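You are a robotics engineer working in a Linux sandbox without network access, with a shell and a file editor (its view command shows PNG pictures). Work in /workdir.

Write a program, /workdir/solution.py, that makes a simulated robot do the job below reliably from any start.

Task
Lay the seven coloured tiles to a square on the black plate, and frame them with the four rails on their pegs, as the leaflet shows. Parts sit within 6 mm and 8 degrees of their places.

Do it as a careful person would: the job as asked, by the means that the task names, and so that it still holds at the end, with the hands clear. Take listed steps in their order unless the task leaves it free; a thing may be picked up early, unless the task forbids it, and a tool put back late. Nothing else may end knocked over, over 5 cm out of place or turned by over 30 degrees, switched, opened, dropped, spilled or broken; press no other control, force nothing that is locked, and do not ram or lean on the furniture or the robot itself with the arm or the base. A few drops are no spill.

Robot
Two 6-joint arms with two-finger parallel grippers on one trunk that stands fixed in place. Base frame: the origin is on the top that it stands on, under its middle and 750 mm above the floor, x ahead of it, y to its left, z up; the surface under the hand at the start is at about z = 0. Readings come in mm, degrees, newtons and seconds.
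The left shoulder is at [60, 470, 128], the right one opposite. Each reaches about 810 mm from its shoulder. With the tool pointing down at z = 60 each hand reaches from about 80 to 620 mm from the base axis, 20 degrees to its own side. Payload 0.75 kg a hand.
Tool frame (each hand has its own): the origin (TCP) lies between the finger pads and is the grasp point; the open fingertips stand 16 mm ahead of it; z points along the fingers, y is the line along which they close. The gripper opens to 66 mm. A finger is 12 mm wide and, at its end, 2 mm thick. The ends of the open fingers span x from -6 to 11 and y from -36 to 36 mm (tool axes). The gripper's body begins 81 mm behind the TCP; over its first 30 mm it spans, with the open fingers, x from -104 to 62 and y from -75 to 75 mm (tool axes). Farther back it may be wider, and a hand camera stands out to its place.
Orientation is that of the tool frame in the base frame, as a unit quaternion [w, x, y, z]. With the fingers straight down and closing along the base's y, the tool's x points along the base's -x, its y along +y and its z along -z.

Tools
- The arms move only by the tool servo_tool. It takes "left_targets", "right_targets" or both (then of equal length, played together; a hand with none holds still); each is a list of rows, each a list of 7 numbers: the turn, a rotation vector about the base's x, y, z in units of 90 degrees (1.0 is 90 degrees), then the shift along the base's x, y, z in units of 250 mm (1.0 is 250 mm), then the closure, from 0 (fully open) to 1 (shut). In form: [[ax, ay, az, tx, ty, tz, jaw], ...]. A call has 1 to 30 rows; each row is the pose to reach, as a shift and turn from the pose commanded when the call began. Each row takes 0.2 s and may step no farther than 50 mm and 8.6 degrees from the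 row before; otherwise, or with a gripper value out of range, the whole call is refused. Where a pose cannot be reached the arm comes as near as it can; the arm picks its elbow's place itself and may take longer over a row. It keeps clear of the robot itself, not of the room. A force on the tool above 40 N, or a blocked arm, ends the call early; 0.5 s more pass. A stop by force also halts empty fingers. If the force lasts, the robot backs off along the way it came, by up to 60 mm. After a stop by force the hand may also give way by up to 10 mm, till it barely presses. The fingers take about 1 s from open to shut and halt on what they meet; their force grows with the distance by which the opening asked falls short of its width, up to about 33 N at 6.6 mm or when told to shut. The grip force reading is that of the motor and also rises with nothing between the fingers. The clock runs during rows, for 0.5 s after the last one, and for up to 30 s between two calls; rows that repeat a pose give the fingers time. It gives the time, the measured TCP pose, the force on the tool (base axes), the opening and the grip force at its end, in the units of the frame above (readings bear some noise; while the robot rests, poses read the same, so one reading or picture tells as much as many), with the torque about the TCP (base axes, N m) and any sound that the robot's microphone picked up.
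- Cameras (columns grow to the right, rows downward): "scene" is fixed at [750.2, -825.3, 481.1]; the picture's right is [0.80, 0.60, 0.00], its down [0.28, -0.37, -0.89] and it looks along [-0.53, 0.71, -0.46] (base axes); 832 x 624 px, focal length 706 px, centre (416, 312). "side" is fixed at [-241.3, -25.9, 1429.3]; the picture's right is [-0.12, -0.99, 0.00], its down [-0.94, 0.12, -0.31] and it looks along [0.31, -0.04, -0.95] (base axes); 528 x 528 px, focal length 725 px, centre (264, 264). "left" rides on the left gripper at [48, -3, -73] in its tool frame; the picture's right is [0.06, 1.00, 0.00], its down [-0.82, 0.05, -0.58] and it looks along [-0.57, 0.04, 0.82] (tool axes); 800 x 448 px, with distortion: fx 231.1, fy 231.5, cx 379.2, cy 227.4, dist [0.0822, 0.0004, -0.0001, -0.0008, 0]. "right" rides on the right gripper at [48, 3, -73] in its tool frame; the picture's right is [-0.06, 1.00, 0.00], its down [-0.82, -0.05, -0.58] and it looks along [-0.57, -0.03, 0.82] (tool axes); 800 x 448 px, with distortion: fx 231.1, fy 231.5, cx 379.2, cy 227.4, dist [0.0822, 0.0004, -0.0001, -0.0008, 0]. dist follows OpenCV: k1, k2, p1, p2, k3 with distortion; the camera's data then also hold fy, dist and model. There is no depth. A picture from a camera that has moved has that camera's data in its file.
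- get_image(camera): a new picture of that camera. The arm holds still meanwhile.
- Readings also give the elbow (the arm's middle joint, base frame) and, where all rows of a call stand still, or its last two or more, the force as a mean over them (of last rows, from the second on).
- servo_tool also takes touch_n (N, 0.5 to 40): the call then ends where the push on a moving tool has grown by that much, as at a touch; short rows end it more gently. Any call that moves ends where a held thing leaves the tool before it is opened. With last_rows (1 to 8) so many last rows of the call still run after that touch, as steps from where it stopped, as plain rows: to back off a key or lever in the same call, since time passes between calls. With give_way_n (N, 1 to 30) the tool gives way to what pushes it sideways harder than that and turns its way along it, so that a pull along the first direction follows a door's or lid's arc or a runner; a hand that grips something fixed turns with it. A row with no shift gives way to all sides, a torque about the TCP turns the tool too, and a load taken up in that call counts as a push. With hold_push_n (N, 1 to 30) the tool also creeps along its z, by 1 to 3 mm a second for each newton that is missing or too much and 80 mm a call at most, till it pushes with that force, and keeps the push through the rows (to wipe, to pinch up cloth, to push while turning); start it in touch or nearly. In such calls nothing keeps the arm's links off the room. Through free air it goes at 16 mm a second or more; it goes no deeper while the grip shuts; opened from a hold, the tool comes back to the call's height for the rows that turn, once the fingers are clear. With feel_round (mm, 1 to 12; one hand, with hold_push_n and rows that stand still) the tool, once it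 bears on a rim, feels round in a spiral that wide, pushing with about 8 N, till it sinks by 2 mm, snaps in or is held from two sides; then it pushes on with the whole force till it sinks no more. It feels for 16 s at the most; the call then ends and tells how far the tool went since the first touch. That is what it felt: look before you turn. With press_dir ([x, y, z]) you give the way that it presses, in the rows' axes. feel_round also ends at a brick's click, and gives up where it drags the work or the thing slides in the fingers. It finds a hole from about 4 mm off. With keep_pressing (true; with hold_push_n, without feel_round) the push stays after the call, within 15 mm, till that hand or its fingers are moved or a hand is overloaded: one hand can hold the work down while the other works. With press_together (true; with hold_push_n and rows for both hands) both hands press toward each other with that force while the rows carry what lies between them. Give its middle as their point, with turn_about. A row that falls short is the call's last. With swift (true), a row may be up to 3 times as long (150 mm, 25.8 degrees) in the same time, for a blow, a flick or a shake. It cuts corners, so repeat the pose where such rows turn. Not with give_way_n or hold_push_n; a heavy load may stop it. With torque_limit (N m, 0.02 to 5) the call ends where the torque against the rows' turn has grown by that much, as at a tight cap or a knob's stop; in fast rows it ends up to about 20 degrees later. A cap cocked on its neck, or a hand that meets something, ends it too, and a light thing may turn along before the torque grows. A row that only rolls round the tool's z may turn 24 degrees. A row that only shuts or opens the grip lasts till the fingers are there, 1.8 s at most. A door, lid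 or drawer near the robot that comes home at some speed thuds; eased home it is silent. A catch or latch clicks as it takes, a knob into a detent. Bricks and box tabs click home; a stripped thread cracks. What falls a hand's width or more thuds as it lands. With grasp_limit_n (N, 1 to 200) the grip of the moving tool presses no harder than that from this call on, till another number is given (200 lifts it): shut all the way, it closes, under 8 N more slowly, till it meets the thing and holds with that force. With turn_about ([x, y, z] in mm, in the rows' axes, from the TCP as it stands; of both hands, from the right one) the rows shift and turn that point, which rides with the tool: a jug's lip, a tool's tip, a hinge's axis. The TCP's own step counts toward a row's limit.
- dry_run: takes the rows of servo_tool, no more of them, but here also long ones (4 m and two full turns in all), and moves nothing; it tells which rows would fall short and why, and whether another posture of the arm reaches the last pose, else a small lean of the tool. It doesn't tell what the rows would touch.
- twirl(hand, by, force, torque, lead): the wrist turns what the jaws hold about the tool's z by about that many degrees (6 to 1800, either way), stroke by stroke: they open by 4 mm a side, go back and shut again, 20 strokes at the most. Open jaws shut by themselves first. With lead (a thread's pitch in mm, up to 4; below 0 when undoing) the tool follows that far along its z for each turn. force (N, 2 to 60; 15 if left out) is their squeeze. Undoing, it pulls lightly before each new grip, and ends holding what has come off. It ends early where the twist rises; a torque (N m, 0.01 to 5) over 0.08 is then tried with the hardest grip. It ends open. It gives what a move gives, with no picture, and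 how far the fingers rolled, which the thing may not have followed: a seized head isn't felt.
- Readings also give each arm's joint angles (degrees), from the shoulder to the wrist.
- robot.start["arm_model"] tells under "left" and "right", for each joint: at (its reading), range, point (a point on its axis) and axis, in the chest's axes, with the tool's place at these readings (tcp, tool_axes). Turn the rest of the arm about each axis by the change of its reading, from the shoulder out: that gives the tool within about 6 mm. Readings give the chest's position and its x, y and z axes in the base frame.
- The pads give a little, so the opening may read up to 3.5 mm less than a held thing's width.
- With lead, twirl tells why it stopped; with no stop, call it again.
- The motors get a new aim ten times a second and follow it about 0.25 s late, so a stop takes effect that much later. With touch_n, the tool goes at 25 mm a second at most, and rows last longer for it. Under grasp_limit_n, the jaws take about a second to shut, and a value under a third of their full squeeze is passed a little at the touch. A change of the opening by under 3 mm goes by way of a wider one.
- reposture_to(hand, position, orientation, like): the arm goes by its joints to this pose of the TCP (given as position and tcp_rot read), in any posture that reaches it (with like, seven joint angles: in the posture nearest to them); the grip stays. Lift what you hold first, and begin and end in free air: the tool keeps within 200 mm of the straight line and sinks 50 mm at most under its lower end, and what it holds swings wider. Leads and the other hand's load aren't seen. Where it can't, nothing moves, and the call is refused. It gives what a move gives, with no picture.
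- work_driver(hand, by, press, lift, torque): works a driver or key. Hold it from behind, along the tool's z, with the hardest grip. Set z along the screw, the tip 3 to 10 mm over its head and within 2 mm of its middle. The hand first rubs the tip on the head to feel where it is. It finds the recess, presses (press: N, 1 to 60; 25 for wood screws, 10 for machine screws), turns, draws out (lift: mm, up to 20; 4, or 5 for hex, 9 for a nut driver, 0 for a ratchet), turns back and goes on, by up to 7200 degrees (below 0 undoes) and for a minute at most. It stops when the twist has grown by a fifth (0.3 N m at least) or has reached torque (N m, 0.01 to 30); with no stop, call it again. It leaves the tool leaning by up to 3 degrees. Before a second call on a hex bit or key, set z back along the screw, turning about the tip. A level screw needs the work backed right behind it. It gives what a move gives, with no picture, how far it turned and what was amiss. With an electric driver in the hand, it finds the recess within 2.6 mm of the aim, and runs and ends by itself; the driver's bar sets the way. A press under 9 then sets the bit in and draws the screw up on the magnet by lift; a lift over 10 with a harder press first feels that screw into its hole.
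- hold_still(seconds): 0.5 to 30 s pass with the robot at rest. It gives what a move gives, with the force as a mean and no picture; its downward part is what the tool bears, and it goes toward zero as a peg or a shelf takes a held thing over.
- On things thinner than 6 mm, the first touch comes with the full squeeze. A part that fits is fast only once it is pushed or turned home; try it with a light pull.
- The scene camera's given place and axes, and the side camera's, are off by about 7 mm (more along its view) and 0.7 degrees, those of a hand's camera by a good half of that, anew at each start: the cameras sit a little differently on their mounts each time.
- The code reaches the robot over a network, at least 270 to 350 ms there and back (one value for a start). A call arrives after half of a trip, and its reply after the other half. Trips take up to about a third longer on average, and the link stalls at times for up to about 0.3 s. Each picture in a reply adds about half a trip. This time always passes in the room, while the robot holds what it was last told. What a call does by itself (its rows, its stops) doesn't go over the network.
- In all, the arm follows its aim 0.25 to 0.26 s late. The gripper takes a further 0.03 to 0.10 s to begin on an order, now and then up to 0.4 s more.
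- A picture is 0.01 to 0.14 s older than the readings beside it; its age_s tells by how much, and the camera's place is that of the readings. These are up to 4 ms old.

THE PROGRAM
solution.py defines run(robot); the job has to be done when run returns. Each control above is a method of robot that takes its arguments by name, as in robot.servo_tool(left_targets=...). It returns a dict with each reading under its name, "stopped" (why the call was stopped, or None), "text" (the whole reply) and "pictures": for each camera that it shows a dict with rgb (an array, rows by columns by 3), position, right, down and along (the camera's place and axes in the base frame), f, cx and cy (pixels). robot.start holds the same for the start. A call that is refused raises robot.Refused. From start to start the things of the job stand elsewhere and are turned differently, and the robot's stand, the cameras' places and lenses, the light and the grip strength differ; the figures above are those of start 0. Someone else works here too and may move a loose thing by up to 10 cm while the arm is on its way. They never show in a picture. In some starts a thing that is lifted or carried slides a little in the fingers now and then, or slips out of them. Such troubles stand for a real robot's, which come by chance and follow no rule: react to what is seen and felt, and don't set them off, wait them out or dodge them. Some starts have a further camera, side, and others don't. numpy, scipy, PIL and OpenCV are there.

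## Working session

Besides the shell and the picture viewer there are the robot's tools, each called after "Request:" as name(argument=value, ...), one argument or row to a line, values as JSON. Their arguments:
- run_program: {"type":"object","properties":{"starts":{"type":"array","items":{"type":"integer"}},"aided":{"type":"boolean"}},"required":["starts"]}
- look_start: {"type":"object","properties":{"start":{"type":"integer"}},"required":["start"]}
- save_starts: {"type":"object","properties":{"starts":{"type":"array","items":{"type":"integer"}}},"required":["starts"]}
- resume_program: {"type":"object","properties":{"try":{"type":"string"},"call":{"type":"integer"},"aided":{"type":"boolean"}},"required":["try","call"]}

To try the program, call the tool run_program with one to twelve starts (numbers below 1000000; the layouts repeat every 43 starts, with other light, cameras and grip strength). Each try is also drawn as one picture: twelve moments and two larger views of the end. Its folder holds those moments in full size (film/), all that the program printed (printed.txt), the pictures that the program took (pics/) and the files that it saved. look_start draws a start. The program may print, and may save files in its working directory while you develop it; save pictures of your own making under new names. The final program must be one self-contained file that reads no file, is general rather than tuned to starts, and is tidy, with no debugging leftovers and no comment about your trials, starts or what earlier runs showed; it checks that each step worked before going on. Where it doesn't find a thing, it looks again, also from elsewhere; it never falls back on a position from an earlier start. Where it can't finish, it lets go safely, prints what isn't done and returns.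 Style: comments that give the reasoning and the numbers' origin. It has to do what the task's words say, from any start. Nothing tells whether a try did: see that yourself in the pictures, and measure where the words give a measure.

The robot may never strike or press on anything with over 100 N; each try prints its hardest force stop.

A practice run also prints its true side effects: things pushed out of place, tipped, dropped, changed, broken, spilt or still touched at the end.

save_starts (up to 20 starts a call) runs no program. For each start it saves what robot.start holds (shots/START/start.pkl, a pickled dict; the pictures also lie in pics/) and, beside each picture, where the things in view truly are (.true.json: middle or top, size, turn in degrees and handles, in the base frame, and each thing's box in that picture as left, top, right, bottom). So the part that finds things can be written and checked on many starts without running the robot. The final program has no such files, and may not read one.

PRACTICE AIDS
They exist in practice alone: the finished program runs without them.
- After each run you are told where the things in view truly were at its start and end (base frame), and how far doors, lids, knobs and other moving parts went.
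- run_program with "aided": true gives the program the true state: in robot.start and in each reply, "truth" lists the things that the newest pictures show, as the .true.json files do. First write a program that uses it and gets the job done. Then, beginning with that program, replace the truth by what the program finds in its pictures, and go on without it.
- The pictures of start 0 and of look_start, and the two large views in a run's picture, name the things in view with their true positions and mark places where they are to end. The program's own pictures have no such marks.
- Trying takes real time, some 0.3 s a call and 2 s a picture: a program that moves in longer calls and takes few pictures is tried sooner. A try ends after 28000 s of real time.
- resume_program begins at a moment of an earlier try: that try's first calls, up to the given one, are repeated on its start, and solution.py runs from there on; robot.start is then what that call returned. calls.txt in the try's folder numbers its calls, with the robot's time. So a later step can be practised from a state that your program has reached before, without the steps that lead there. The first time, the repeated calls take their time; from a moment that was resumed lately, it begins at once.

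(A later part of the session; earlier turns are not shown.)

Request:
run_program(
  starts=[248,250,253,255,218,221,239,244,247,249,217,228],
)

```text
start 248: the program ran to its end; ended at 1212 s after 536 calls; force stops 0; side effects: none; picture: runs/041_start248/film.png
truly, at the start (base frame, mm): frame rail middle [250.0, -96.0, 12.0], turned 178.0 degrees; frame rail middle [365.0, -160.0, 16.0], turned -90.0 degrees; frame rail middle [415.0, -160.0, 16.0], turned -90.0 degrees; frame rail middle [465.0, -160.0, 16.0], turned -90.0 degrees; large triangle tile middle [234.0, 355.0, 3.0], turned 144.0 degrees; large triangle tile middle [513.0, 376.0, 3.0], turned -19.0 degrees; small triangle tile middle [165.0, -279.0, 3.0], turned -3.0 degrees; small triangle tile middle [121.0, 211.0, 3.0], turned 163.0 degrees; parallelogram tile middle [238.0, -194.0, 3.0], turned -85.0 degrees; medium triangle tile middle [385.0, 280.0, 3.0], turned -86.0 degrees; square tile middle [138.0, 127.0, 3.0], turned 121.0 degrees; frame plate middle [330.0, 75.0, 11.0], turned -90.0 degrees; rail board middle [390.0, -160.0, 5.0], turned -90.0 degrees; tangram leaflet middle [595.0, 60.0, 133.0], turned -90.0 degrees; colour reader middle [300.0, -375.0, 14.0], turned -90.0 degrees; colour reader switch middle [335.0, -417.0, 33.0], turned to -12.0 degrees (shut -12.0, open 12.0)
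truly, at the end (base frame, mm): frame rail middle [250.0, -96.0, 12.0], turned 178.0 degrees; frame rail middle [404.0, 83.0, 20.0], turned -90.0 degrees; frame rail middle [339.0, 1.0, 20.0], turned 180.0 degrees; frame rail middle [465.0, -160.0, 16.0], turned -90.0 degrees; large triangle tile middle [391.0, 70.0, 17.0], turned -141.0 degrees; large triangle tile middle [328.0, 14.0, 17.0], turned 129.0 degrees; small triangle tile middle [364.0, 139.0, 17.0], turned -141.0 degrees; small triangle tile middle [300.0, 74.0, 17.0], turned -142.0 degrees; parallelogram tile middle [186.0, 55.0, 3.0], turned -6.0 degrees; medium triangle tile middle [385.0, 280.0, 3.0], turned -86.0 degrees; square tile middle [138.0, 127.0, 3.0], turned 121.0 degrees; read button middle [266.0, -417.0, 34.0], slid to -0.0 (shut 0.0, open 3.0); colour reader switch middle [335.0, -417.0, 33.0], turned to -12.0 degrees (shut -12.0, open 12.0); colour reader middle [300.0, -375.0, 14.0], turned -90.0 degrees; tangram tray middle [275.0, 525.0, 5.0], turned -90.0 degrees; puzzle timer middle [245.0, -560.0, 11.0], turned -90.0 degrees
truly, parts that move: colour reader switch turns from -12 (shut) to 12 (open) degrees: -12 at the start, -12 to -12 on the way, -12 at the end; read button slides from 0 (shut) to 3 (open) mm: -0 at the start, -0 to -0 on the way, -0 at the end; timer start button slides from 0 (shut) to 3 (open) mm: -0 at the start, -0 to -0 on the way, -0 at the end; timer reset button slides from 0 (shut) to 3 (open) mm: -0 at the start, -0 to -0 on the way, -0 at the end; turntable switch turns from -12 (shut) to 12 (open) degrees: -12 at the start, -12 to -12 on the way, -12 at the end; turntable plate turns from 0 (shut) to 360 (open) degrees: -0 at the start, -0 to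 -0 on the way, -0 at the end
Looking again, since the red tile slipped out of the fingers.
Looking again, since the red tile is no longer where it was.
Looking again, since the red tile is no longer where it was.
Looking again, since the red tile is no longer where it was.
Looking again, since the red tile is no longer where it was.
Looking again, since the red tile is no longer where it was.
Looking again, since the red tile is no longer where it was.
Not in place: the red tile, the purple tile, the green tile, a rail, a rail.

start 250: the program ran to its end; ended at 2113 s after 904 calls; force stops 0; side effects: none; picture: runs/041_start250/film.png
truly, at the start (base frame, mm): frame rail middle [203.0, -315.0, 6.0], turned 0.0 degrees; frame rail middle [373.0, -193.0, 16.0], turned 96.0 degrees; frame rail middle [415.0, -210.0, 16.0], turned -90.0 degrees; frame rail middle [508.0, -252.0, 14.0], turned -159.0 degrees; large triangle tile middle [238.0, 322.0, 3.0], turned 89.0 degrees; large triangle tile middle [449.0, 313.0, 3.0], turned -98.0 degrees; small triangle tile middle [74.0, -159.0, 3.0], turned 34.0 degrees; small triangle tile middle [396.0, 192.0, 3.0], turned -172.0 degrees; parallelogram tile middle [209.0, -211.0, 3.0], turned -169.0 degrees; medium triangle tile middle [353.0, 188.0, 3.0], turned -93.0 degrees; square tile middle [165.0, 28.0, 3.0], turned -46.0 degrees; frame plate middle [330.0, 25.0, 11.0], turned -90.0 degrees; rail board middle [390.0, -210.0, 5.0], turned -90.0 degrees; colour reader middle [300.0, -425.0, 14.0], turned -90.0 degrees; colour reader switch middle [335.0, -467.0, 33.0], turned to -12.0 degrees (shut -12.0, open 12.0); turntable switch middle [449.0, -470.0, 27.0], turned to -12.0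 degrees (shut -12.0, open 12.0)
truly, at the end (base frame, mm): frame rail middle [321.0, 98.0, 20.0], turned 180.0 degrees; frame rail middle [404.0, 33.0, 20.0], turned 90.0 degrees; frame rail middle [340.0, -49.0, 20.0], turned -180.0 degrees; frame rail middle [257.0, 15.0, 20.0], turned -90.0 degrees; large triangle tile middle [391.0, 20.0, 17.0], turned -141.0 degrees; large triangle tile middle [329.0, -36.0, 17.0], turned 129.0 degrees; small triangle tile middle [361.0, 84.0, 17.0], turned -39.0 degrees; small triangle tile middle [302.0, 24.0, 17.0], turned -141.0 degrees; parallelogram tile middle [285.0, 7.0, 17.0], turned 174.0 degrees; medium triangle tile middle [287.0, 70.0, 17.0], turned 130.0 degrees; square tile middle [331.0, 55.0, 17.0], turned -45.0 degrees; read button middle [266.0, -467.0, 34.0], slid to -0.0 (shut 0.0, open 3.0); colour reader switch middle [335.0, -467.0, 33.0], turned to -12.0 degrees (shut -12.0, open 12.0); colour reader middle [300.0, -425.0, 14.0], turned -90.0 degrees; tangram tray middle [275.0, 475.0, 5.0], turned -90.0 degrees; wooden cube middle [415.0, 425.0, 15.0], turned -78.0 degrees
truly, parts that move: colour reader switch turns from -12 (shut) to 12 (open) degrees: -12 at the start, -12 to -12 on the way, -12 at the end; turntable switch turns from -12 (shut) to 12 (open) degrees: -12 at the start, -12 to -12 on the way, -12 at the end; read button slides from 0 (shut) to 3 (open) mm: -0 at the start, -0 to -0 on the way, -0 at the end; timer start button slides from 0 (shut) to 3 (open) mm: -0 at the start, -0 to -0 on the way, -0 at the end; turntable plate turns from 0 (shut) to 360 (open) degrees: -0 at the start, -0 to -0 on the way, -0 at the end
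Looking again, since the blue tile slipped out of the fingers.
Looking again, since the yellow tile slipped out of the fingers.
Looking again, since the yellow tile left the proper place.
Looking again, since the left hand was stopped on its way down: stopped in row 11 (left hand): the held thing left the tool; the commanded pose is now the measured one.
Looking again, since the purple tile slipped out of the fingers.
Looking again, since a rail slipped out of the fingers.
Looking again, since a rail is no longer where it was.
The square is laid and framed.

start 253: the program ran to its end; ended at 1613 s after 723 calls; force stops 0; side effects: none; picture: runs/041_start253/film.png
truly, at the start (base frame, mm): frame rail middle [245.0, -153.0, 12.0], turned -173.0 degrees; frame rail middle [365.0, -160.0, 16.0], turned -90.0 degrees; frame rail middle [415.0, -160.0, 16.0], turned -90.0 degrees; frame rail middle [465.0, -160.0, 16.0], turned -90.0 degrees; large triangle tile middle [206.0, 331.0, 3.0], turned 31.0 degrees; large triangle tile middle [392.0, 375.0, 3.0], turned -81.0 degrees; small triangle tile middle [227.0, -83.0, 3.0], turned 118.0 degrees; small triangle tile middle [409.0, 278.0, 3.0], turned 77.0 degrees; parallelogram tile middle [189.0, -249.0, 3.0], turned 90.0 degrees; medium triangle tile middle [174.0, 99.0, 3.0], turned -168.0 degrees; square tile middle [282.0, 254.0, 3.0], turned -33.0 degrees; frame plate middle [330.0, 75.0, 11.0], turned -90.0 degrees; rail board middle [390.0, -160.0, 5.0], turned -90.0 degrees; tangram leaflet middle [597.0, 73.0, 133.0], turned -90.0 degrees; colour reader middle [300.0, -375.0, 14.0], turned -90.0 degrees; colour reader switch middle [335.0, -417.0, 33.0], turned to -12.0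 degrees (shut -12.0, open 12.0)
truly, at the end (base frame, mm): frame rail middle [321.0, 147.0, 20.0], turned 0.0 degrees; frame rail middle [404.0, 84.0, 20.0], turned -90.0 degrees; frame rail middle [339.0, 1.0, 20.0], turned -180.0 degrees; frame rail middle [257.0, 65.0, 20.0], turned 90.0 degrees; large triangle tile middle [391.0, 71.0, 17.0], turned -141.0 degrees; large triangle tile middle [329.0, 14.0, 17.0], turned 129.0 degrees; small triangle tile middle [364.0, 135.0, 17.0], turned -141.0 degrees; small triangle tile middle [302.0, 74.0, 17.0], turned -141.0 degrees; parallelogram tile middle [283.0, 57.0, 17.0], turned 175.0 degrees; medium triangle tile middle [286.0, 121.0, 17.0], turned 130.0 degrees; square tile middle [330.0, 105.0, 17.0], turned -45.0 degrees; read button middle [266.0, -417.0, 34.0], slid to -0.0 (shut 0.0, open 3.0); colour reader switch middle [335.0, -417.0, 33.0], turned to -12.0 degrees (shut -12.0, open 12.0); colour reader middle [300.0, -375.0, 14.0], turned -90.0 degrees; timer start button middle [230.0, -539.0, 28.0], slid to -0.0 (shut 0.0, open 3.0); tangram tray middle [275.0, 525.0, 5.0], turned -90.0 degrees
truly, parts that move: colour reader switch turns from -12 (shut) to 12 (open) degrees: -12 at the start, -12 to -12 on the way, -12 at the end; read button slides from 0 (shut) to 3 (open) mm: -0 at the start, -0 to -0 on the way, -0 at the end; timer start button slides from 0 (shut) to 3 (open) mm: -0 at the start, -0 to -0 on the way, -0 at the end; timer reset button slides from 0 (shut) to 3 (open) mm: -0 at the start, -0 to -0 on the way, -0 at the end; turntable plate turns from 0 (shut) to 360 (open) degrees: -0 at the start, -0 to -0 on the way, -0 at the end; turntable switch turns from -12 (shut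) to 12 (open) degrees: -12 at the start, -12 to -12 on the way, -12 at the end
Looking again, since the fingers did not close on the pink tile.
The square is laid and framed.

start 255: the program ran to its end; ended at 1631 s after 714 calls; force stops 0; side effects: none; picture: runs/041_start255/film.png
truly, at the start (base frame, mm): frame rail middle [315.0, -210.0, 16.0], turned -90.0 degrees; frame rail middle [365.0, -210.0, 16.0], turned -90.0 degrees; frame rail middle [404.0, -276.0, 16.0], turned 86.0 degrees; frame rail middle [484.0, -306.0, 16.0], turned 123.0 degrees; large triangle tile middle [94.0, 196.0, 3.0], turned 171.0 degrees; large triangle tile middle [459.0, 314.0, 3.0], turned -33.0 degrees; small triangle tile middle [215.0, -153.0, 3.0], turned -80.0 degrees; small triangle tile middle [306.0, 212.0, 3.0], turned -141.0 degrees; parallelogram tile middle [32.0, -166.0, 3.0], turned 80.0 degrees; medium triangle tile middle [369.0, 189.0, 3.0], turned -108.0 degrees; square tile middle [152.0, 100.0, 3.0], turned -9.0 degrees; frame plate middle [330.0, 25.0, 11.0], turned -90.0 degrees; tangram leaflet middle [596.0, 11.0, 133.0], turned -90.0 degrees; colour reader switch middle [335.0, -467.0, 33.0], turned to -12.0 degrees (shut -12.0, open 12.0); colour reader middle [300.0, -425.0, 14.0], turned -90.0 degrees; read button middle [266.0, -467.0, 34.0], slid to -0.0 (shut 0.0, open 3.0)
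truly, at the end (base frame, mm): frame rail middle [404.0, 34.0, 20.0], turned -90.0 degrees; frame rail middle [339.0, -49.0, 20.0], turned 180.0 degrees; frame rail middle [322.0, 98.0, 20.0], turned 180.0 degrees; frame rail middle [257.0, 16.0, 20.0], turned -90.0 degrees; large triangle tile middle [391.0, 21.0, 17.0], turned -141.0 degrees; large triangle tile middle [329.0, -36.0, 17.0], turned 129.0 degrees; small triangle tile middle [364.0, 84.0, 17.0], turned -141.0 degrees; small triangle tile middle [301.0, 24.0, 17.0], turned -142.0 degrees; parallelogram tile middle [283.0, 7.0, 17.0], turned -7.0 degrees; medium triangle tile middle [288.0, 71.0, 17.0], turned 129.0 degrees; square tile middle [330.0, 54.0, 17.0], turned -45.0 degrees; read button middle [266.0, -467.0, 34.0], slid to -0.0 (shut 0.0, open 3.0); colour reader switch middle [335.0, -467.0, 33.0], turned to -12.0 degrees (shut -12.0, open 12.0); colour reader middle [300.0, -425.0, 14.0], turned -90.0 degrees; tangram tray middle [275.0, 475.0, 5.0], turned -90.0 degrees; timer start button middle [230.0, -589.0, 28.0], slid to -0.0 (shut 0.0, open 3.0)
truly, parts that move: colour reader switch turns from -12 (shut) to 12 (open) degrees: -12 at the start, -12 to -12 on the way, -12 at the end; read button slides from 0 (shut) to 3 (open) mm: -0 at the start, -0 to -0 on the way, -0 at the end; timer start button slides from 0 (shut) to 3 (open) mm: -0 at the start, -0 to -0 on the way, -0 at the end; turntable switch turns from -12 (shut) to 12 (open) degrees: -12 at the start, -12 to -12 on the way, -12 at the end; turntable plate turns from 0 (shut) to 360 (open) degrees: -0 at the start, -0 to -0 on the way, -0 at the end
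The square is laid and framed.

start 218: the program ran to its end; ended at 1445 s after 641 calls; force stops 0; side effects: none; picture: runs/041_start218/film.png
truly, at the start (base frame, mm): frame rail middle [278.0, -239.0, 16.0], turned -100.0 degrees; frame rail middle [137.0, -206.0, 6.0], turned -176.0 degrees; frame rail middle [365.0, -210.0, 16.0], turned -90.0 degrees; frame rail middle [415.0, -210.0, 16.0], turned -90.0 degrees; large triangle tile middle [133.0, 272.0, 3.0], turned -59.0 degrees; large triangle tile middle [283.0, 300.0, 3.0], turned -25.0 degrees; small triangle tile middle [121.0, 0.0, 6.0], turned 127.0 degrees; small triangle tile middle [170.0, 257.0, 8.0], turned 31.0 degrees; parallelogram tile middle [155.0, -260.0, 3.0], turned -98.0 degrees; medium triangle tile middle [308.0, 177.0, 3.0], turned -94.0 degrees; square tile middle [89.0, 22.0, 3.0], turned -66.0 degrees; frame plate middle [280.0, 25.0, 11.0], turned -90.0 degrees; tangram leaflet middle [545.0, 10.0, 133.0], turned -90.0 degrees; rail board middle [340.0, -210.0, 5.0], turned -90.0 degrees; colour reader middle [250.0, -425.0, 14.0], turned -90.0 degrees; colour reader switch middle [285.0, -467.0, 33.0], turned to -12.0 degrees (shut -12.0, open 12.0)
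truly, at the end (base frame, mm): frame rail middle [354.0, 34.0, 20.0], turned -90.0 degrees; frame rail middle [271.0, 98.0, 20.0], turned 0.0 degrees; frame rail middle [289.0, -49.0, 20.0], turned -180.0 degrees; frame rail middle [207.0, 16.0, 20.0], turned -90.0 degrees; large triangle tile middle [341.0, 20.0, 17.0], turned -141.0 degrees; large triangle tile middle [278.0, -36.0, 17.0], turned 129.0 degrees; small triangle tile middle [315.0, 85.0, 17.0], turned -141.0 degrees; small triangle tile middle [252.0, 25.0, 17.0], turned -142.0 degrees; parallelogram tile middle [234.0, 7.0, 17.0], turned -7.0 degrees; medium triangle tile middle [237.0, 70.0, 17.0], turned 129.0 degrees; square tile middle [282.0, 55.0, 17.0], turned -135.0 degrees; colour reader switch middle [285.0, -467.0, 33.0], turned to -12.0 degrees (shut -12.0, open 12.0); read button middle [216.0, -467.0, 34.0], slid to -0.0 (shut 0.0, open 3.0); colour reader middle [250.0, -425.0, 14.0], turned -90.0 degrees; tangram tray middle [225.0, 475.0, 5.0], turned -90.0 degrees; turntable switch middle [399.0, -470.0, 27.0], turned to -12.0 degrees (shut -12.0, open 12.0)
truly, parts that move: colour reader switch turns from -12 (shut) to 12 (open) degrees: -12 at the start, -12 to -12 on the way, -12 at the end; read button slides from 0 (shut) to 3 (open) mm: -0 at the start, -0 to -0 on the way, -0 at the end; turntable switch turns from -12 (shut) to 12 (open) degrees: -12 at the start, -12 to -12 on the way, -12 at the end; timer start button slides from 0 (shut) to 3 (open) mm: -0 at the start, -0 to -0 on the way, -0 at the end
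The square is laid and framed.

start 221: the program ran to its end; ended at 1552 s after 677 calls; force stops 0; side effects: none; picture: runs/041_start221/film.png
truly, at the start (base frame, mm): frame rail middle [370.0, -132.0, 16.0], turned 88.0 degrees; frame rail middle [287.0, -270.0, 6.0], turned 171.0 degrees; frame rail middle [422.0, -240.0, 16.0], turned -81.0 degrees; frame rail middle [462.0, -160.0, 16.0], turned -89.0 degrees; large triangle tile middle [192.0, 359.0, 3.0], turned 124.0 degrees; large triangle tile middle [493.0, 360.0, 3.0], turned -114.0 degrees; small triangle tile middle [262.0, 226.0, 8.0], turned 111.0 degrees; small triangle tile middle [155.0, 211.0, 3.0], turned -16.0 degrees; parallelogram tile middle [177.0, -134.0, 3.0], turned -162.0 degrees; medium triangle tile middle [430.0, 237.0, 3.0], turned 112.0 degrees; square tile middle [265.0, 241.0, 3.0], turned -48.0 degrees; rail board middle [387.0, -162.0, 5.0], turned -89.0 degrees; frame plate middle [330.0, 75.0, 11.0], turned -90.0 degrees; wooden cube middle [415.0, 475.0, 15.0], turned -78.0 degrees; tangram leaflet middle [601.0, 64.0, 133.0], turned -91.0 degrees; wooden cube middle [490.0, 490.0, 15.0], turned -40.0 degrees
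truly, at the end (base frame, mm): frame rail middle [404.0, 83.0, 20.0], turned 90.0 degrees; frame rail middle [321.0, 148.0, 20.0], turned 0.0 degrees; frame rail middle [339.0, 1.0, 20.0], turned 180.0 degrees; frame rail middle [257.0, 66.0, 20.0], turned 90.0 degrees; large triangle tile middle [391.0, 70.0, 17.0], turned -141.0 degrees; large triangle tile middle [328.0, 14.0, 17.0], turned 129.0 degrees; small triangle tile middle [365.0, 134.0, 17.0], turned -141.0 degrees; small triangle tile middle [302.0, 75.0, 17.0], turned -141.0 degrees; parallelogram tile middle [284.0, 58.0, 17.0], turned 174.0 degrees; medium triangle tile middle [286.0, 120.0, 17.0], turned 129.0 degrees; square tile middle [332.0, 105.0, 17.0], turned -45.0 degrees; read button middle [266.0, -417.0, 34.0], slid to -0.0 (shut 0.0, open 3.0); colour reader switch middle [335.0, -417.0, 33.0], turned to -12.0 degrees (shut -12.0, open 12.0); colour reader middle [300.0, -375.0, 14.0], turned -90.0 degrees; tangram tray middle [275.0, 525.0, 5.0], turned -90.0 degrees; puzzle timer middle [245.0, -560.0, 11.0], turned -90.0 degrees
truly, parts that move: read button slides from 0 (shut) to 3 (open) mm: -0 at the start, -0 to -0 on the way, -0 at the end; colour reader switch turns from -12 (shut) to 12 (open) degrees: -12 at the start, -12 to -12 on the way, -12 at the end; turntable switch turns from -12 (shut) to 12 (open) degrees: -12 at the start, -12 to -12 on the way, -12 at the end; timer start button slides from 0 (shut) to 3 (open) mm: -0 at the start, -0 to -0 on the way, -0 at the end; turntable plate turns from 0 (shut) to 360 (open) degrees: -0 at the start, -0 to -0 on the way, -0 at the end
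Looking again, since the left hand was stopped on its way down: stopped in row 11 (left hand): the held thing left the tool; the commanded pose is now the measured one.
Looking again, since the pink tile slipped out of the fingers.
The square is laid and framed.

start 239: the program ran to its end; ended at 1477 s after 675 calls; force stops 0; side effects: none; picture: runs/041_start239/film.png
truly, at the start (base frame, mm): frame rail middle [177.0, -50.0, 6.0], turned -95.0 degrees; frame rail middle [356.0, -147.0, 16.0], turned -104.0 degrees; frame rail middle [316.0, -263.0, 9.0], turned -5.0 degrees; frame rail middle [416.0, -158.0, 16.0], turned -95.0 degrees; large triangle tile middle [135.0, 285.0, 3.0], turned -51.0 degrees; large triangle tile middle [437.0, 392.0, 3.0], turned 86.0 degrees; small triangle tile middle [159.0, 102.0, 3.0], turned -158.0 degrees; small triangle tile middle [429.0, 244.0, 3.0], turned 135.0 degrees; parallelogram tile middle [169.0, -248.0, 3.0], turned 170.0 degrees; medium triangle tile middle [280.0, 277.0, 3.0], turned 68.0 degrees; square tile middle [278.0, 363.0, 3.0], turned 141.0 degrees; rail board middle [341.0, -151.0, 5.0], turned -95.0 degrees; frame plate middle [330.0, 75.0, 11.0], turned -90.0 degrees; wooden cube middle [415.0, 475.0, 15.0], turned -78.0 degrees; tangram leaflet middle [595.0, 55.0, 133.0], turned -91.0 degrees; wooden cube middle [490.0, 490.0, 15.0], turned -40.0 degrees
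truly, at the end (base frame, mm): frame rail middle [403.0, 84.0, 20.0], turned -90.0 degrees; frame rail middle [339.0, 1.0, 20.0], turned 180.0 degrees; frame rail middle [257.0, 66.0, 20.0], turned 90.0 degrees; frame rail middle [322.0, 148.0, 20.0], turned 0.0 degrees; large triangle tile middle [391.0, 71.0, 17.0], turned -141.0 degrees; large triangle tile middle [328.0, 14.0, 17.0], turned 129.0 degrees; small triangle tile middle [364.0, 134.0, 17.0], turned -141.0 degrees; small triangle tile middle [301.0, 74.0, 17.0], turned -142.0 degrees; parallelogram tile middle [283.0, 57.0, 17.0], turned 173.0 degrees; medium triangle tile middle [287.0, 121.0, 17.0], turned 129.0 degrees; square tile middle [330.0, 105.0, 17.0], turned 134.0 degrees; read button middle [266.0, -417.0, 34.0], slid to -0.0 (shut 0.0, open 3.0); colour reader switch middle [335.0, -417.0, 33.0], turned to -12.0 degrees (shut -12.0, open 12.0); colour reader middle [300.0, -375.0, 14.0], turned -90.0 degrees; timer start button middle [230.0, -539.0, 28.0], slid to -0.0 (shut 0.0, open 3.0); tangram tray middle [275.0, 525.0, 5.0], turned -90.0 degrees
truly, parts that move: read button slides from 0 (shut) to 3 (open) mm: -0 at the start, -0 to -0 on the way, -0 at the end; colour reader switch turns from -12 (shut) to 12 (open) degrees: -12 at the start, -12 to -12 on the way, -12 at the end; timer start button slides from 0 (shut) to 3 (open) mm: -0 at the start, -0 to -0 on the way, -0 at the end; timer reset button slides from 0 (shut) to 3 (open) mm: -0 at the start, -0 to -0 on the way, -0 at the end; turntable switch turns from -12 (shut) to 12 (open) degrees: -12 at the start, -12 to -12 on the way, -12 at the end
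Looking again, since seen from close by, a rail needs another grasp.
The square is laid and framed.

start 244: the program ran to its end; ended at 1432 s after 624 calls; force stops 0; side effects: none; picture: runs/041_start244/film.png
truly, at the start (base frame, mm): frame rail middle [146.0, 84.0, 6.0], turned -84.0 degrees; frame rail middle [322.0, -245.0, 16.0], turned 18.0 degrees; frame rail middle [415.0, -160.0, 16.0], turned -90.0 degrees; frame rail middle [465.0, -160.0, 16.0], turned -90.0 degrees; large triangle tile middle [262.0, 382.0, 3.0], turned -85.0 degrees; large triangle tile middle [456.0, 366.0, 3.0], turned 132.0 degrees; small triangle tile middle [202.0, -254.0, 3.0], turned 132.0 degrees; small triangle tile middle [236.0, 284.0, 5.0], turned 94.0 degrees; parallelogram tile middle [181.0, -110.0, 3.0], turned -50.0 degrees; medium triangle tile middle [356.0, 231.0, 3.0], turned -98.0 degrees; square tile middle [232.0, 245.0, 3.0], turned -13.0 degrees; rail board middle [390.0, -160.0, 5.0], turned -90.0 degrees; frame plate middle [330.0, 75.0, 11.0], turned -90.0 degrees; tangram leaflet middle [603.0, 62.0, 133.0], turned -90.0 degrees; colour reader middle [300.0, -375.0, 14.0], turned -90.0 degrees; colour reader switch middle [335.0, -417.0, 33.0], turned to -12.0 degrees (shut -12.0, open 12.0)
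truly, at the end (base frame, mm): 
truly, parts that move: colour reader switch turns from -12 (shut) to 12 (open) degrees: -12 at the start, -12 to -12 on the way, -12 at the end; read button slides from 0 (shut) to 3 (open) mm: -0 at the start, -0 to -0 on the way, -0 at the end; timer start button slides from 0 (shut) to 3 (open) mm: -0 at the start, -0 to -0 on the way, -0 at the end; turntable switch turns from -12 (shut) to 12 (open) degrees: -12 at the start, -12 to -12 on the way, -12 at the end
Looking again, since the fingers did not close on the orange tile.
Looking again, since the purple tile slipped out of the fingers.
Looking again, since a rail is no longer where it was.
The square is laid and framed.

start 247: the program ran to its end; ended at 1279 s after 599 calls; force stops 0; side effects: none; picture: runs/041_start247/film.png
truly, at the start (base frame, mm): frame rail middle [312.0, -241.0, 16.0], turned 87.0 degrees; frame rail middle [365.0, -260.0, 16.0], turned -90.0 degrees; frame rail middle [415.0, -260.0, 16.0], turned -90.0 degrees; frame rail middle [502.0, -343.0, 12.0], turned -83.0 degrees; large triangle tile middle [145.0, 263.0, 3.0], turned -150.0 degrees; large triangle tile middle [441.0, 285.0, 3.0], turned -91.0 degrees; small triangle tile middle [137.0, 122.0, 3.0], turned -153.0 degrees; small triangle tile middle [320.0, 290.0, 3.0], turned -102.0 degrees; parallelogram tile middle [205.0, -303.0, 3.0], turned -58.0 degrees; medium triangle tile middle [327.0, 120.0, 3.0], turned -85.0 degrees; square tile middle [148.0, 28.0, 3.0], turned 5.0 degrees; frame plate middle [330.0, -25.0, 11.0], turned -90.0 degrees; rail board middle [390.0, -260.0, 5.0], turned -90.0 degrees; tangram leaflet middle [604.0,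 -31.0, 133.0], turned -91.0 degrees; turntable switch middle [449.0, -520.0, 27.0], turned to -12.0 degrees (shut -12.0, open 12.0); colour reader switch middle [335.0, -517.0, 33.0], turned to -12.0 degrees (shut -12.0, open 12.0)
truly, at the end (base frame, mm): frame rail middle [257.0, -34.0, 20.0], turned 90.0 degrees; frame rail middle [404.0, -16.0, 20.0], turned 90.0 degrees; frame rail middle [339.0, -98.0, 20.0], turned 180.0 degrees; frame rail middle [321.0, 48.0, 20.0], turned 180.0 degrees; large triangle tile middle [391.0, -29.0, 17.0], turned -141.0 degrees; large triangle tile middle [328.0, -86.0, 17.0], turned 129.0 degrees; small triangle tile middle [365.0, 35.0, 17.0], turned -141.0 degrees; small triangle tile middle [302.0, -24.0, 17.0], turned -141.0 degrees; parallelogram tile middle [284.0, -41.0, 17.0], turned -6.0 degrees; medium triangle tile middle [286.0, 21.0, 17.0], turned 129.0 degrees; square tile middle [332.0, 5.0, 17.0], turned -45.0 degrees; read button middle [266.0, -517.0, 34.0], slid to -0.0 (shut 0.0, open 3.0); colour reader middle [300.0, -475.0, 14.0], turned -90.0 degrees; colour reader switch middle [335.0, -517.0, 33.0], turned to -12.0 degrees (shut -12.0, open 12.0); tangram tray middle [275.0, 425.0, 5.0], turned -90.0 degrees; wooden cube middle [395.0, 515.0, 15.0], turned -55.0 degrees
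truly, parts that move: turntable switch turns from -12 (shut) to 12 (open) degrees: -12 at the start, -12 to -12 on the way, -12 at the end; colour reader switch turns from -12 (shut) to 12 (open) degrees: -12 at the start, -12 to -12 on the way, -12 at the end; read button slides from 0 (shut) to 3 (open) mm: -0 at the start, -0 to -0 on the way, -0 at the end; posting box lid turns from 0 (shut) to 105 (open) degrees: -0 at the start, -0 to -0 on the way, -0 at the end; turntable plate turns from 0 (shut) to 360 (open) degrees: -0 at the start, -0 to -0 on the way, -0 at the end
The square is laid and framed.

start 249: the program ran to its end; ended at 1415 s after 666 calls; force stops 0; side effects: none; picture: runs/041_start249/film.png
truly, at the start (base frame, mm): frame rail middle [405.0, -220.0, 16.0], turned -91.0 degrees; frame rail middle [78.0, -188.0, 6.0], turned -73.0 degrees; frame rail middle [360.0, -303.0, 16.0], turned -79.0 degrees; frame rail middle [588.0, -319.0, 6.0], turned -47.0 degrees; large triangle tile middle [218.0, 243.0, 3.0], turned 156.0 degrees; large triangle tile middle [381.0, 181.0, 3.0], turned 59.0 degrees; small triangle tile middle [174.0, -327.0, 3.0], turned -178.0 degrees; small triangle tile middle [207.0, 169.0, 3.0], turned -144.0 degrees; parallelogram tile middle [221.0, -256.0, 3.0], turned -87.0 degrees; medium triangle tile middle [551.0, 245.0, 3.0], turned 68.0 degrees; square tile middle [122.0, 103.0, 3.0], turned 126.0 degrees; wooden cube middle [425.0, 445.0, 15.0], turned -110.0 degrees; wooden cube middle [395.0, 515.0, 15.0], turned -55.0 degrees; wooden cube middle [415.0, 375.0, 15.0], turned -78.0 degrees; wooden cube middle [470.0, 535.0, 15.0], turned -102.0 degrees; wooden cube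 middle [500.0, 465.0, 15.0], turned -85.0 degrees
truly, at the end (base frame, mm): frame rail middle [339.0, -98.0, 20.0], turned 180.0 degrees; frame rail middle [321.0, 48.0, 20.0], turned 180.0 degrees; frame rail middle [403.0, -16.0, 20.0], turned 90.0 degrees; frame rail middle [257.0, -34.0, 20.0], turned 90.0 degrees; large triangle tile middle [391.0, -29.0, 17.0], turned -142.0 degrees; large triangle tile middle [328.0, -85.0, 17.0], turned 128.0 degrees; small triangle tile middle [364.0, 35.0, 17.0], turned -141.0 degrees; small triangle tile middle [302.0, -25.0, 17.0], turned -141.0 degrees; parallelogram tile middle [284.0, -41.0, 17.0], turned -7.0 degrees; medium triangle tile middle [287.0, 22.0, 17.0], turned 129.0 degrees; square tile middle [331.0, 6.0, 17.0], turned 45.0 degrees; read button middle [266.0, -517.0, 34.0], slid to -0.0 (shut 0.0, open 3.0); colour reader middle [300.0, -475.0, 14.0], turned -90.0 degrees; colour reader switch middle [335.0, -517.0, 33.0], turned to -12.0 degrees (shut -12.0, open 12.0); tangram tray middle [275.0, 425.0, 5.0], turned -90.0 degrees; wooden cube middle [395.0, 515.0, 15.0], turned -55.0 degrees
truly, parts that move: posting box lid turns from 0 (shut) to 105 (open) degrees: -0 at the start, -0 to -0 on the way, -0 at the end; read button slides from 0 (shut) to 3 (open) mm: -0 at the start, -0 to -0 on the way, -0 at the end; colour reader switch turns from -12 (shut) to 12 (open) degrees: -12 at the start, -12 to -12 on the way, -12 at the end; turntable switch turns from -12 (shut) to 12 (open) degrees: -12 at the start, -12 to -12 on the way, -12 at the end; turntable plate turns from 0 (shut) to 360 (open) degrees: -0 at the start, -0 to -0 on the way, -0 at the end
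The square is laid and framed.

start 217: the program ran to its end; ended at 2227 s after 959 calls; force stops 0; side effects: none; picture: runs/041_start217/film.png
truly, at the start (base frame, mm): frame rail middle [338.0, -318.0, 6.0], turned 1.0 degrees; frame rail middle [365.0, -206.0, 16.0], turned -90.0 degrees; frame rail middle [422.0, -215.0, 16.0], turned -84.0 degrees; frame rail middle [504.0, -291.0, 10.0], turned 69.0 degrees; large triangle tile middle [219.0, 315.0, 3.0], turned -96.0 degrees; large triangle tile middle [384.0, 303.0, 3.0], turned -87.0 degrees; small triangle tile middle [146.0, -19.0, 3.0], turned -132.0 degrees; small triangle tile middle [256.0, 217.0, 8.0], turned 71.0 degrees; parallelogram tile middle [187.0, -149.0, 3.0], turned 169.0 degrees; medium triangle tile middle [153.0, 100.0, 3.0], turned 42.0 degrees; square tile middle [253.0, 218.0, 3.0], turned -29.0 degrees; rail board middle [390.0, -206.0, 5.0], turned -90.0 degrees; frame plate middle [330.0, 25.0, 11.0], turned -90.0 degrees; colour reader middle [300.0, -425.0, 14.0], turned -90.0 degrees; colour reader switch middle [335.0, -467.0, 33.0], turned to -12.0 degrees (shut -12.0, open 12.0); turntable switch middle [449.0, -470.0, 27.0], turned to -12.0 degrees (shut -12.0, open 12.0)
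truly, at the end (base frame, mm): frame rail middle [340.0, -49.0, 20.0], turned 0.0 degrees; frame rail middle [322.0, 98.0, 20.0], turned 180.0 degrees; frame rail middle [404.0, 34.0, 20.0], turned -90.0 degrees; frame rail middle [258.0, 16.0, 20.0], turned -90.0 degrees; large triangle tile middle [392.0, 21.0, 17.0], turned -141.0 degrees; large triangle tile middle [329.0, -36.0, 17.0], turned 129.0 degrees; small triangle tile middle [365.0, 84.0, 17.0], turned -141.0 degrees; small triangle tile middle [302.0, 24.0, 17.0], turned -141.0 degrees; parallelogram tile middle [284.0, 7.0, 17.0], turned 173.0 degrees; medium triangle tile middle [288.0, 70.0, 17.0], turned 129.0 degrees; square tile middle [332.0, 55.0, 17.0], turned -45.0 degrees; read button middle [266.0, -467.0, 34.0], slid to -0.0 (shut 0.0, open 3.0); colour reader switch middle [335.0, -467.0, 33.0], turned to -12.0 degrees (shut -12.0, open 12.0); colour reader middle [300.0, -425.0, 14.0], turned -90.0 degrees; tangram tray middle [275.0, 475.0, 5.0], turned -90.0 degrees; timer start button middle [230.0, -589.0, 28.0], slid to -0.0 (shut 0.0, open 3.0)
truly, parts that move: colour reader switch turns from -12 (shut) to 12 (open) degrees: -12 at the start, -12 to -12 on the way, -12 at the end; turntable switch turns from -12 (shut) to 12 (open) degrees: -12 at the start, -12 to -12 on the way, -12 at the end; read button slides from 0 (shut) to 3 (open) mm: -0 at the start, -0 to -0 on the way, -0 at the end; timer start button slides from 0 (shut) to 3 (open) mm: -0 at the start, -0 to -0 on the way, -0 at the end; turntable plate turns from 0 (shut) to 360 (open) degrees: -0 at the start, -0 to -0 on the way, -0 at the end
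Looking again, since a rail slipped out of the fingers.
Looking again, since the left hand was stopped on its way down: stopped in row 8 (left hand): the held thing left the tool; the commanded pose is now the measured one.
Looking again, since the orange tile slipped out of the fingers.
Looking again, since the left hand was stopped on its way down: stopped in row 13 (left hand): the held thing left the tool; the commanded pose is now the measured one.
Looking again, since the purple tile slipped out of the fingers.
Looking again, since seen from close by, a rail needs another grasp.
Looking again, since a rail stops halfway down its pegs.
Looking again, since a rail is no longer where it was.
The square is laid and framed.

start 228: the program ran to its end; ended at 1821 s after 789 calls; force stops 0; side effects: none; picture: runs/041_start228/film.png
truly, at the start (base frame, mm): frame rail middle [124.0, -225.0, 6.0], turned -104.0 degrees; frame rail middle [315.0, -310.0, 16.0], turned -90.0 degrees; frame rail middle [366.0, -420.0, 10.0], turned -176.0 degrees; frame rail middle [415.0, -310.0, 16.0], turned -90.0 degrees; large triangle tile middle [153.0, 200.0, 3.0], turned 39.0 degrees; large triangle tile middle [418.0, 217.0, 3.0], turned 152.0 degrees; small triangle tile middle [100.0, 32.0, 3.0], turned -66.0 degrees; small triangle tile middle [186.0, 114.0, 3.0], turned -26.0 degrees; parallelogram tile middle [141.0, -355.0, 3.0], turned -65.0 degrees; medium triangle tile middle [299.0, 94.0, 3.0], turned -91.0 degrees; square tile middle [276.0, 171.0, 3.0], turned -42.0 degrees; frame plate middle [280.0, -75.0, 11.0], turned -90.0 degrees; rail board middle [340.0, -310.0, 5.0], turned -90.0 degrees; colour reader middle [250.0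, -525.0, 14.0], turned -90.0 degrees; colour reader switch middle [285.0, -567.0, 33.0], turned to -12.0 degrees (shut -12.0, open 12.0); read button middle [216.0, -567.0, 34.0], slid to -0.0 (shut 0.0, open 3.0)
truly, at the end (base frame, mm): frame rail middle [291.0, -147.0, 20.0], turned -180.0 degrees; frame rail middle [354.0, -64.0, 20.0], turned 90.0 degrees; frame rail middle [366.0, -420.0, 10.0], turned -176.0 degrees; frame rail middle [415.0, -310.0, 16.0], turned -90.0 degrees; large triangle tile middle [341.0, -77.0, 17.0], turned -140.0 degrees; large triangle tile middle [280.0, -134.0, 19.0], turned 129.0 degrees; small triangle tile middle [315.0, -10.0, 17.0], turned -141.0 degrees; small triangle tile middle [229.0, 48.0, 3.0], turned -51.0 degrees; parallelogram tile middle [141.0, -355.0, 3.0], turned -65.0 degrees; medium triangle tile middle [299.0, 94.0, 3.0], turned -91.0 degrees; square tile middle [276.0, 171.0, 3.0], turned -42.0 degrees; wooden cube middle [345.0, 465.0, 15.0], turned -55.0 degrees; colour reader middle [250.0, -525.0, 14.0], turned -90.0 degrees; colour reader switch middle [285.0, -567.0, 33.0], turned to -12.0 degrees (shut -12.0, open 12.0); read button middle [216.0, -567.0, 34.0], slid to -0.0 (shut 0.0, open 3.0); tangram tray middle [225.0, 375.0, 5.0], turned -90.0 degrees
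truly, parts that move: colour reader switch turns from -12 (shut) to 12 (open) degrees: -12 at the start, -12 to -12 on the way, -12 at the end; read button slides from 0 (shut) to 3 (open) mm: -0 at the start, -0 to -0 on the way, -0 at the end; posting box lid turns from 0 (shut) to 105 (open) degrees: -0 at the start, -0 to -0 on the way, -0 at the end; turntable switch turns from -12 (shut) to 12 (open) degrees: -12 at the start, -12 to -12 on the way, -12 at the end
Looking again, since the pink tile slipped out of the fingers.
Looking again, since seen from close by, the pink tile needs another grasp.
Looking again, since the blue tile slipped out of the fingers.
Looking again, since the right hand was stopped on its way down: stopped in row 11 (right hand): the held thing left the tool; the commanded pose is now the measured one.
Looking again, since the blue tile slipped out of the fingers.
Looking again, since a rail left the proper place.
Looking again, since the orange tile does not come down clear of its neighbours.
Looking again, since the blue tile cannot be slid into its place.
Looking again, since the right hand does not come down where it should.
Looking again, since seen from close by, the blue tile needs another grasp.
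Looking again, since the right hand does not come down where it should.
Looking again, since seen from close by, the blue tile needs another grasp.
Looking again, since the right hand does not come down where it should.
Looking again, since the right hand does not come down where it should.
Looking again, since the right hand does not come down where it should.
Looking again, since seen from close by, the blue tile needs another grasp.
Looking again, since the right hand does not come down where it should.
Not in place: the blue tile, the orange tile, the red tile, the purple tile, the green tile, a rail, a rail.
```

```bash
cd /workdir; grep -n -E "TROUBLE|red" runs/041_start248/notes.txt | tail -50 | cut -c1-170
```

```text
53:[54]   measure red [ 239.68 -194.68    2.36] 100.74 tilt 0.03 0.79 0.28 [0.79 0.65 0.77]
54:[54] spot red 0.78 4 False 0.6 [ 239.68 -194.68    4.86] 0.03
730:[407] fetch red right 1.29 0.35
733:[410]   measure red [ 240.34 -196.09    0.28] 100.52 tilt 0.03 1.0 0.27 [1.]
734:[412]   measure red [ 240.29 -196.03    0.84] 100.52 tilt 0.07 0.97 0.23 [0.97]
739:[419]   held red [-0.09 -2.21 -0.22  0.31  0.03 -0.18] 0.98 1.0 gap 30.2
741:[420] TROUBLE the red tile slipped out of the fingers 
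758:[426]   measure red [264.65  29.37  21.8 ] 153.25 tilt 12.13 0.88 0.34 [0.2  0.81 0.81 0.82 0.2 ]
759:[426] spot red 0.8 23 False 0.71 [264.5   29.87  24.24] 12.13
787:[432] relocate red left 0.0 0.0 to [190.  55.   0.] 180.0
796:[434]   measure red [265.12  30.64  20.88] 153.69 tilt 12.47 1.0 0.22 [0.6  0.94]
804:[436]   measure red [265.18  30.62  20.68] 153.7 tilt 13.55 1.0 0.15 [0.6  0.94]
810:[444]   held red [-0.11 -0.47 -0.64  0.15  0.06  0.19] 0.92 0.94 gap 30.2
819:[446]   held red [-0.06 -0.58 -0.6   0.3  -0.01  0.08] 0.77 0.71 gap 30.2
852:[456] fetch red left 0.0 0.0
854:[458]   measure red [187.73  54.64  -0.29] 179.6 tilt 0.0 0.58 0.33 [0.58 0.34 0.57]
855:[460]   measure red [188.12  54.74  -0.17] 179.82 tilt 0.0 0.43 0.29 [0.43 0.17 0.43]
856:[460] TROUBLE the red tile is no longer where it was 
868:[466]   measure red [187.01  54.32   0.66] -0.81 tilt 0.03 0.75 0.28 [0.75 0.56 0.75]
869:[466] spot red 0.91 5 False 0.71 [187.    54.32   3.16] 0.03
899:[471] fetch red left 0.0 0.0
901:[473]   measure red [187.96  54.73  -0.34] -0.35 tilt 0.0 0.62 0.32 [0.62 0.36 0.62]
902:[475]   measure red [188.15  54.89  -0.11] -0.29 tilt 0.0 0.47 0.29 [0.47 0.21 0.47]
903:[475] TROUBLE the red tile is no longer where it was 
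908:[481]   measure red [187.01  54.42   0.23] -0.64 tilt 0.03 0.85 0.27 [0.85 0.58 0.85]
909:[481] spot red 0.9 5 False 0.7 [187.01  54.42   2.73] 0.03
939:[486] fetch red left 0.0 0.0
941:[488]   measure red [187.84  54.92  -0.32] -0.39 tilt 0.0 0.62 0.32 [0.62 0.37 0.62]
942:[490]   measure red [188.25  54.7   -0.14] -0.11 tilt 0.01 0.47 0.27 [0.47 0.21 0.47]
943:[490] TROUBLE the red tile is no longer where it was 
955:[496]   measure red [187.27  54.46   0.22] -0.64 tilt 0.04 0.82 0.27 [0.82 0.56 0.82]
956:[496] spot red 0.95 5 False 0.77 [187.27  54.46   2.72] 0.04
986:[501] fetch red left 0.0 0.0
988:[503]   measure red [187.75  54.89  -0.3 ] -0.43 tilt 0.0 0.6 0.33 [0.6  0.34 0.6 ]
989:[505]   measure red [188.03  55.01  -0.22] -0.22 tilt 0.0 0.43 0.29 [0.43 0.17 0.43]
990:[505] TROUBLE the red tile is no longer where it was 
1002:[511]   measure red [187.13  54.47   0.37] -0.64 tilt 0.03 0.82 0.27 [0.82 0.57 0.82]
1003:[511] spot red 0.93 5 False 0.74 [187.13  54.47   2.87] 0.03
1033:[516] fetch red left 0.0 0.0
1035:[518]   measure red [187.98  54.69  -0.21] -0.13 tilt 0.0 0.47 0.44 [0.47 0.24 0.47]
1036:[518] TROUBLE the red tile is no longer where it was 
1048:[524]   measure red [187.17  54.57   0.17] -0.47 tilt 0.03 0.83 0.27 [0.82 0.57 0.83]
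1049:[524] spot red 0.92 5 False 0.73 [187.17  54.57   2.67] 0.03
1079:[529] fetch red left 0.0 0.0
1081:[531]   measure red [187.7   54.63  -0.27] -0.19 tilt 0.0 0.52 0.42 [0.52 0.19 0.52]
1082:[533]   measure red [188.12  54.89  -0.18] -0.18 tilt 0.0 0.4 0.3 [0.4  0.14 0.4 ]
1083:[533] TROUBLE the red tile is no longer where it was 
```

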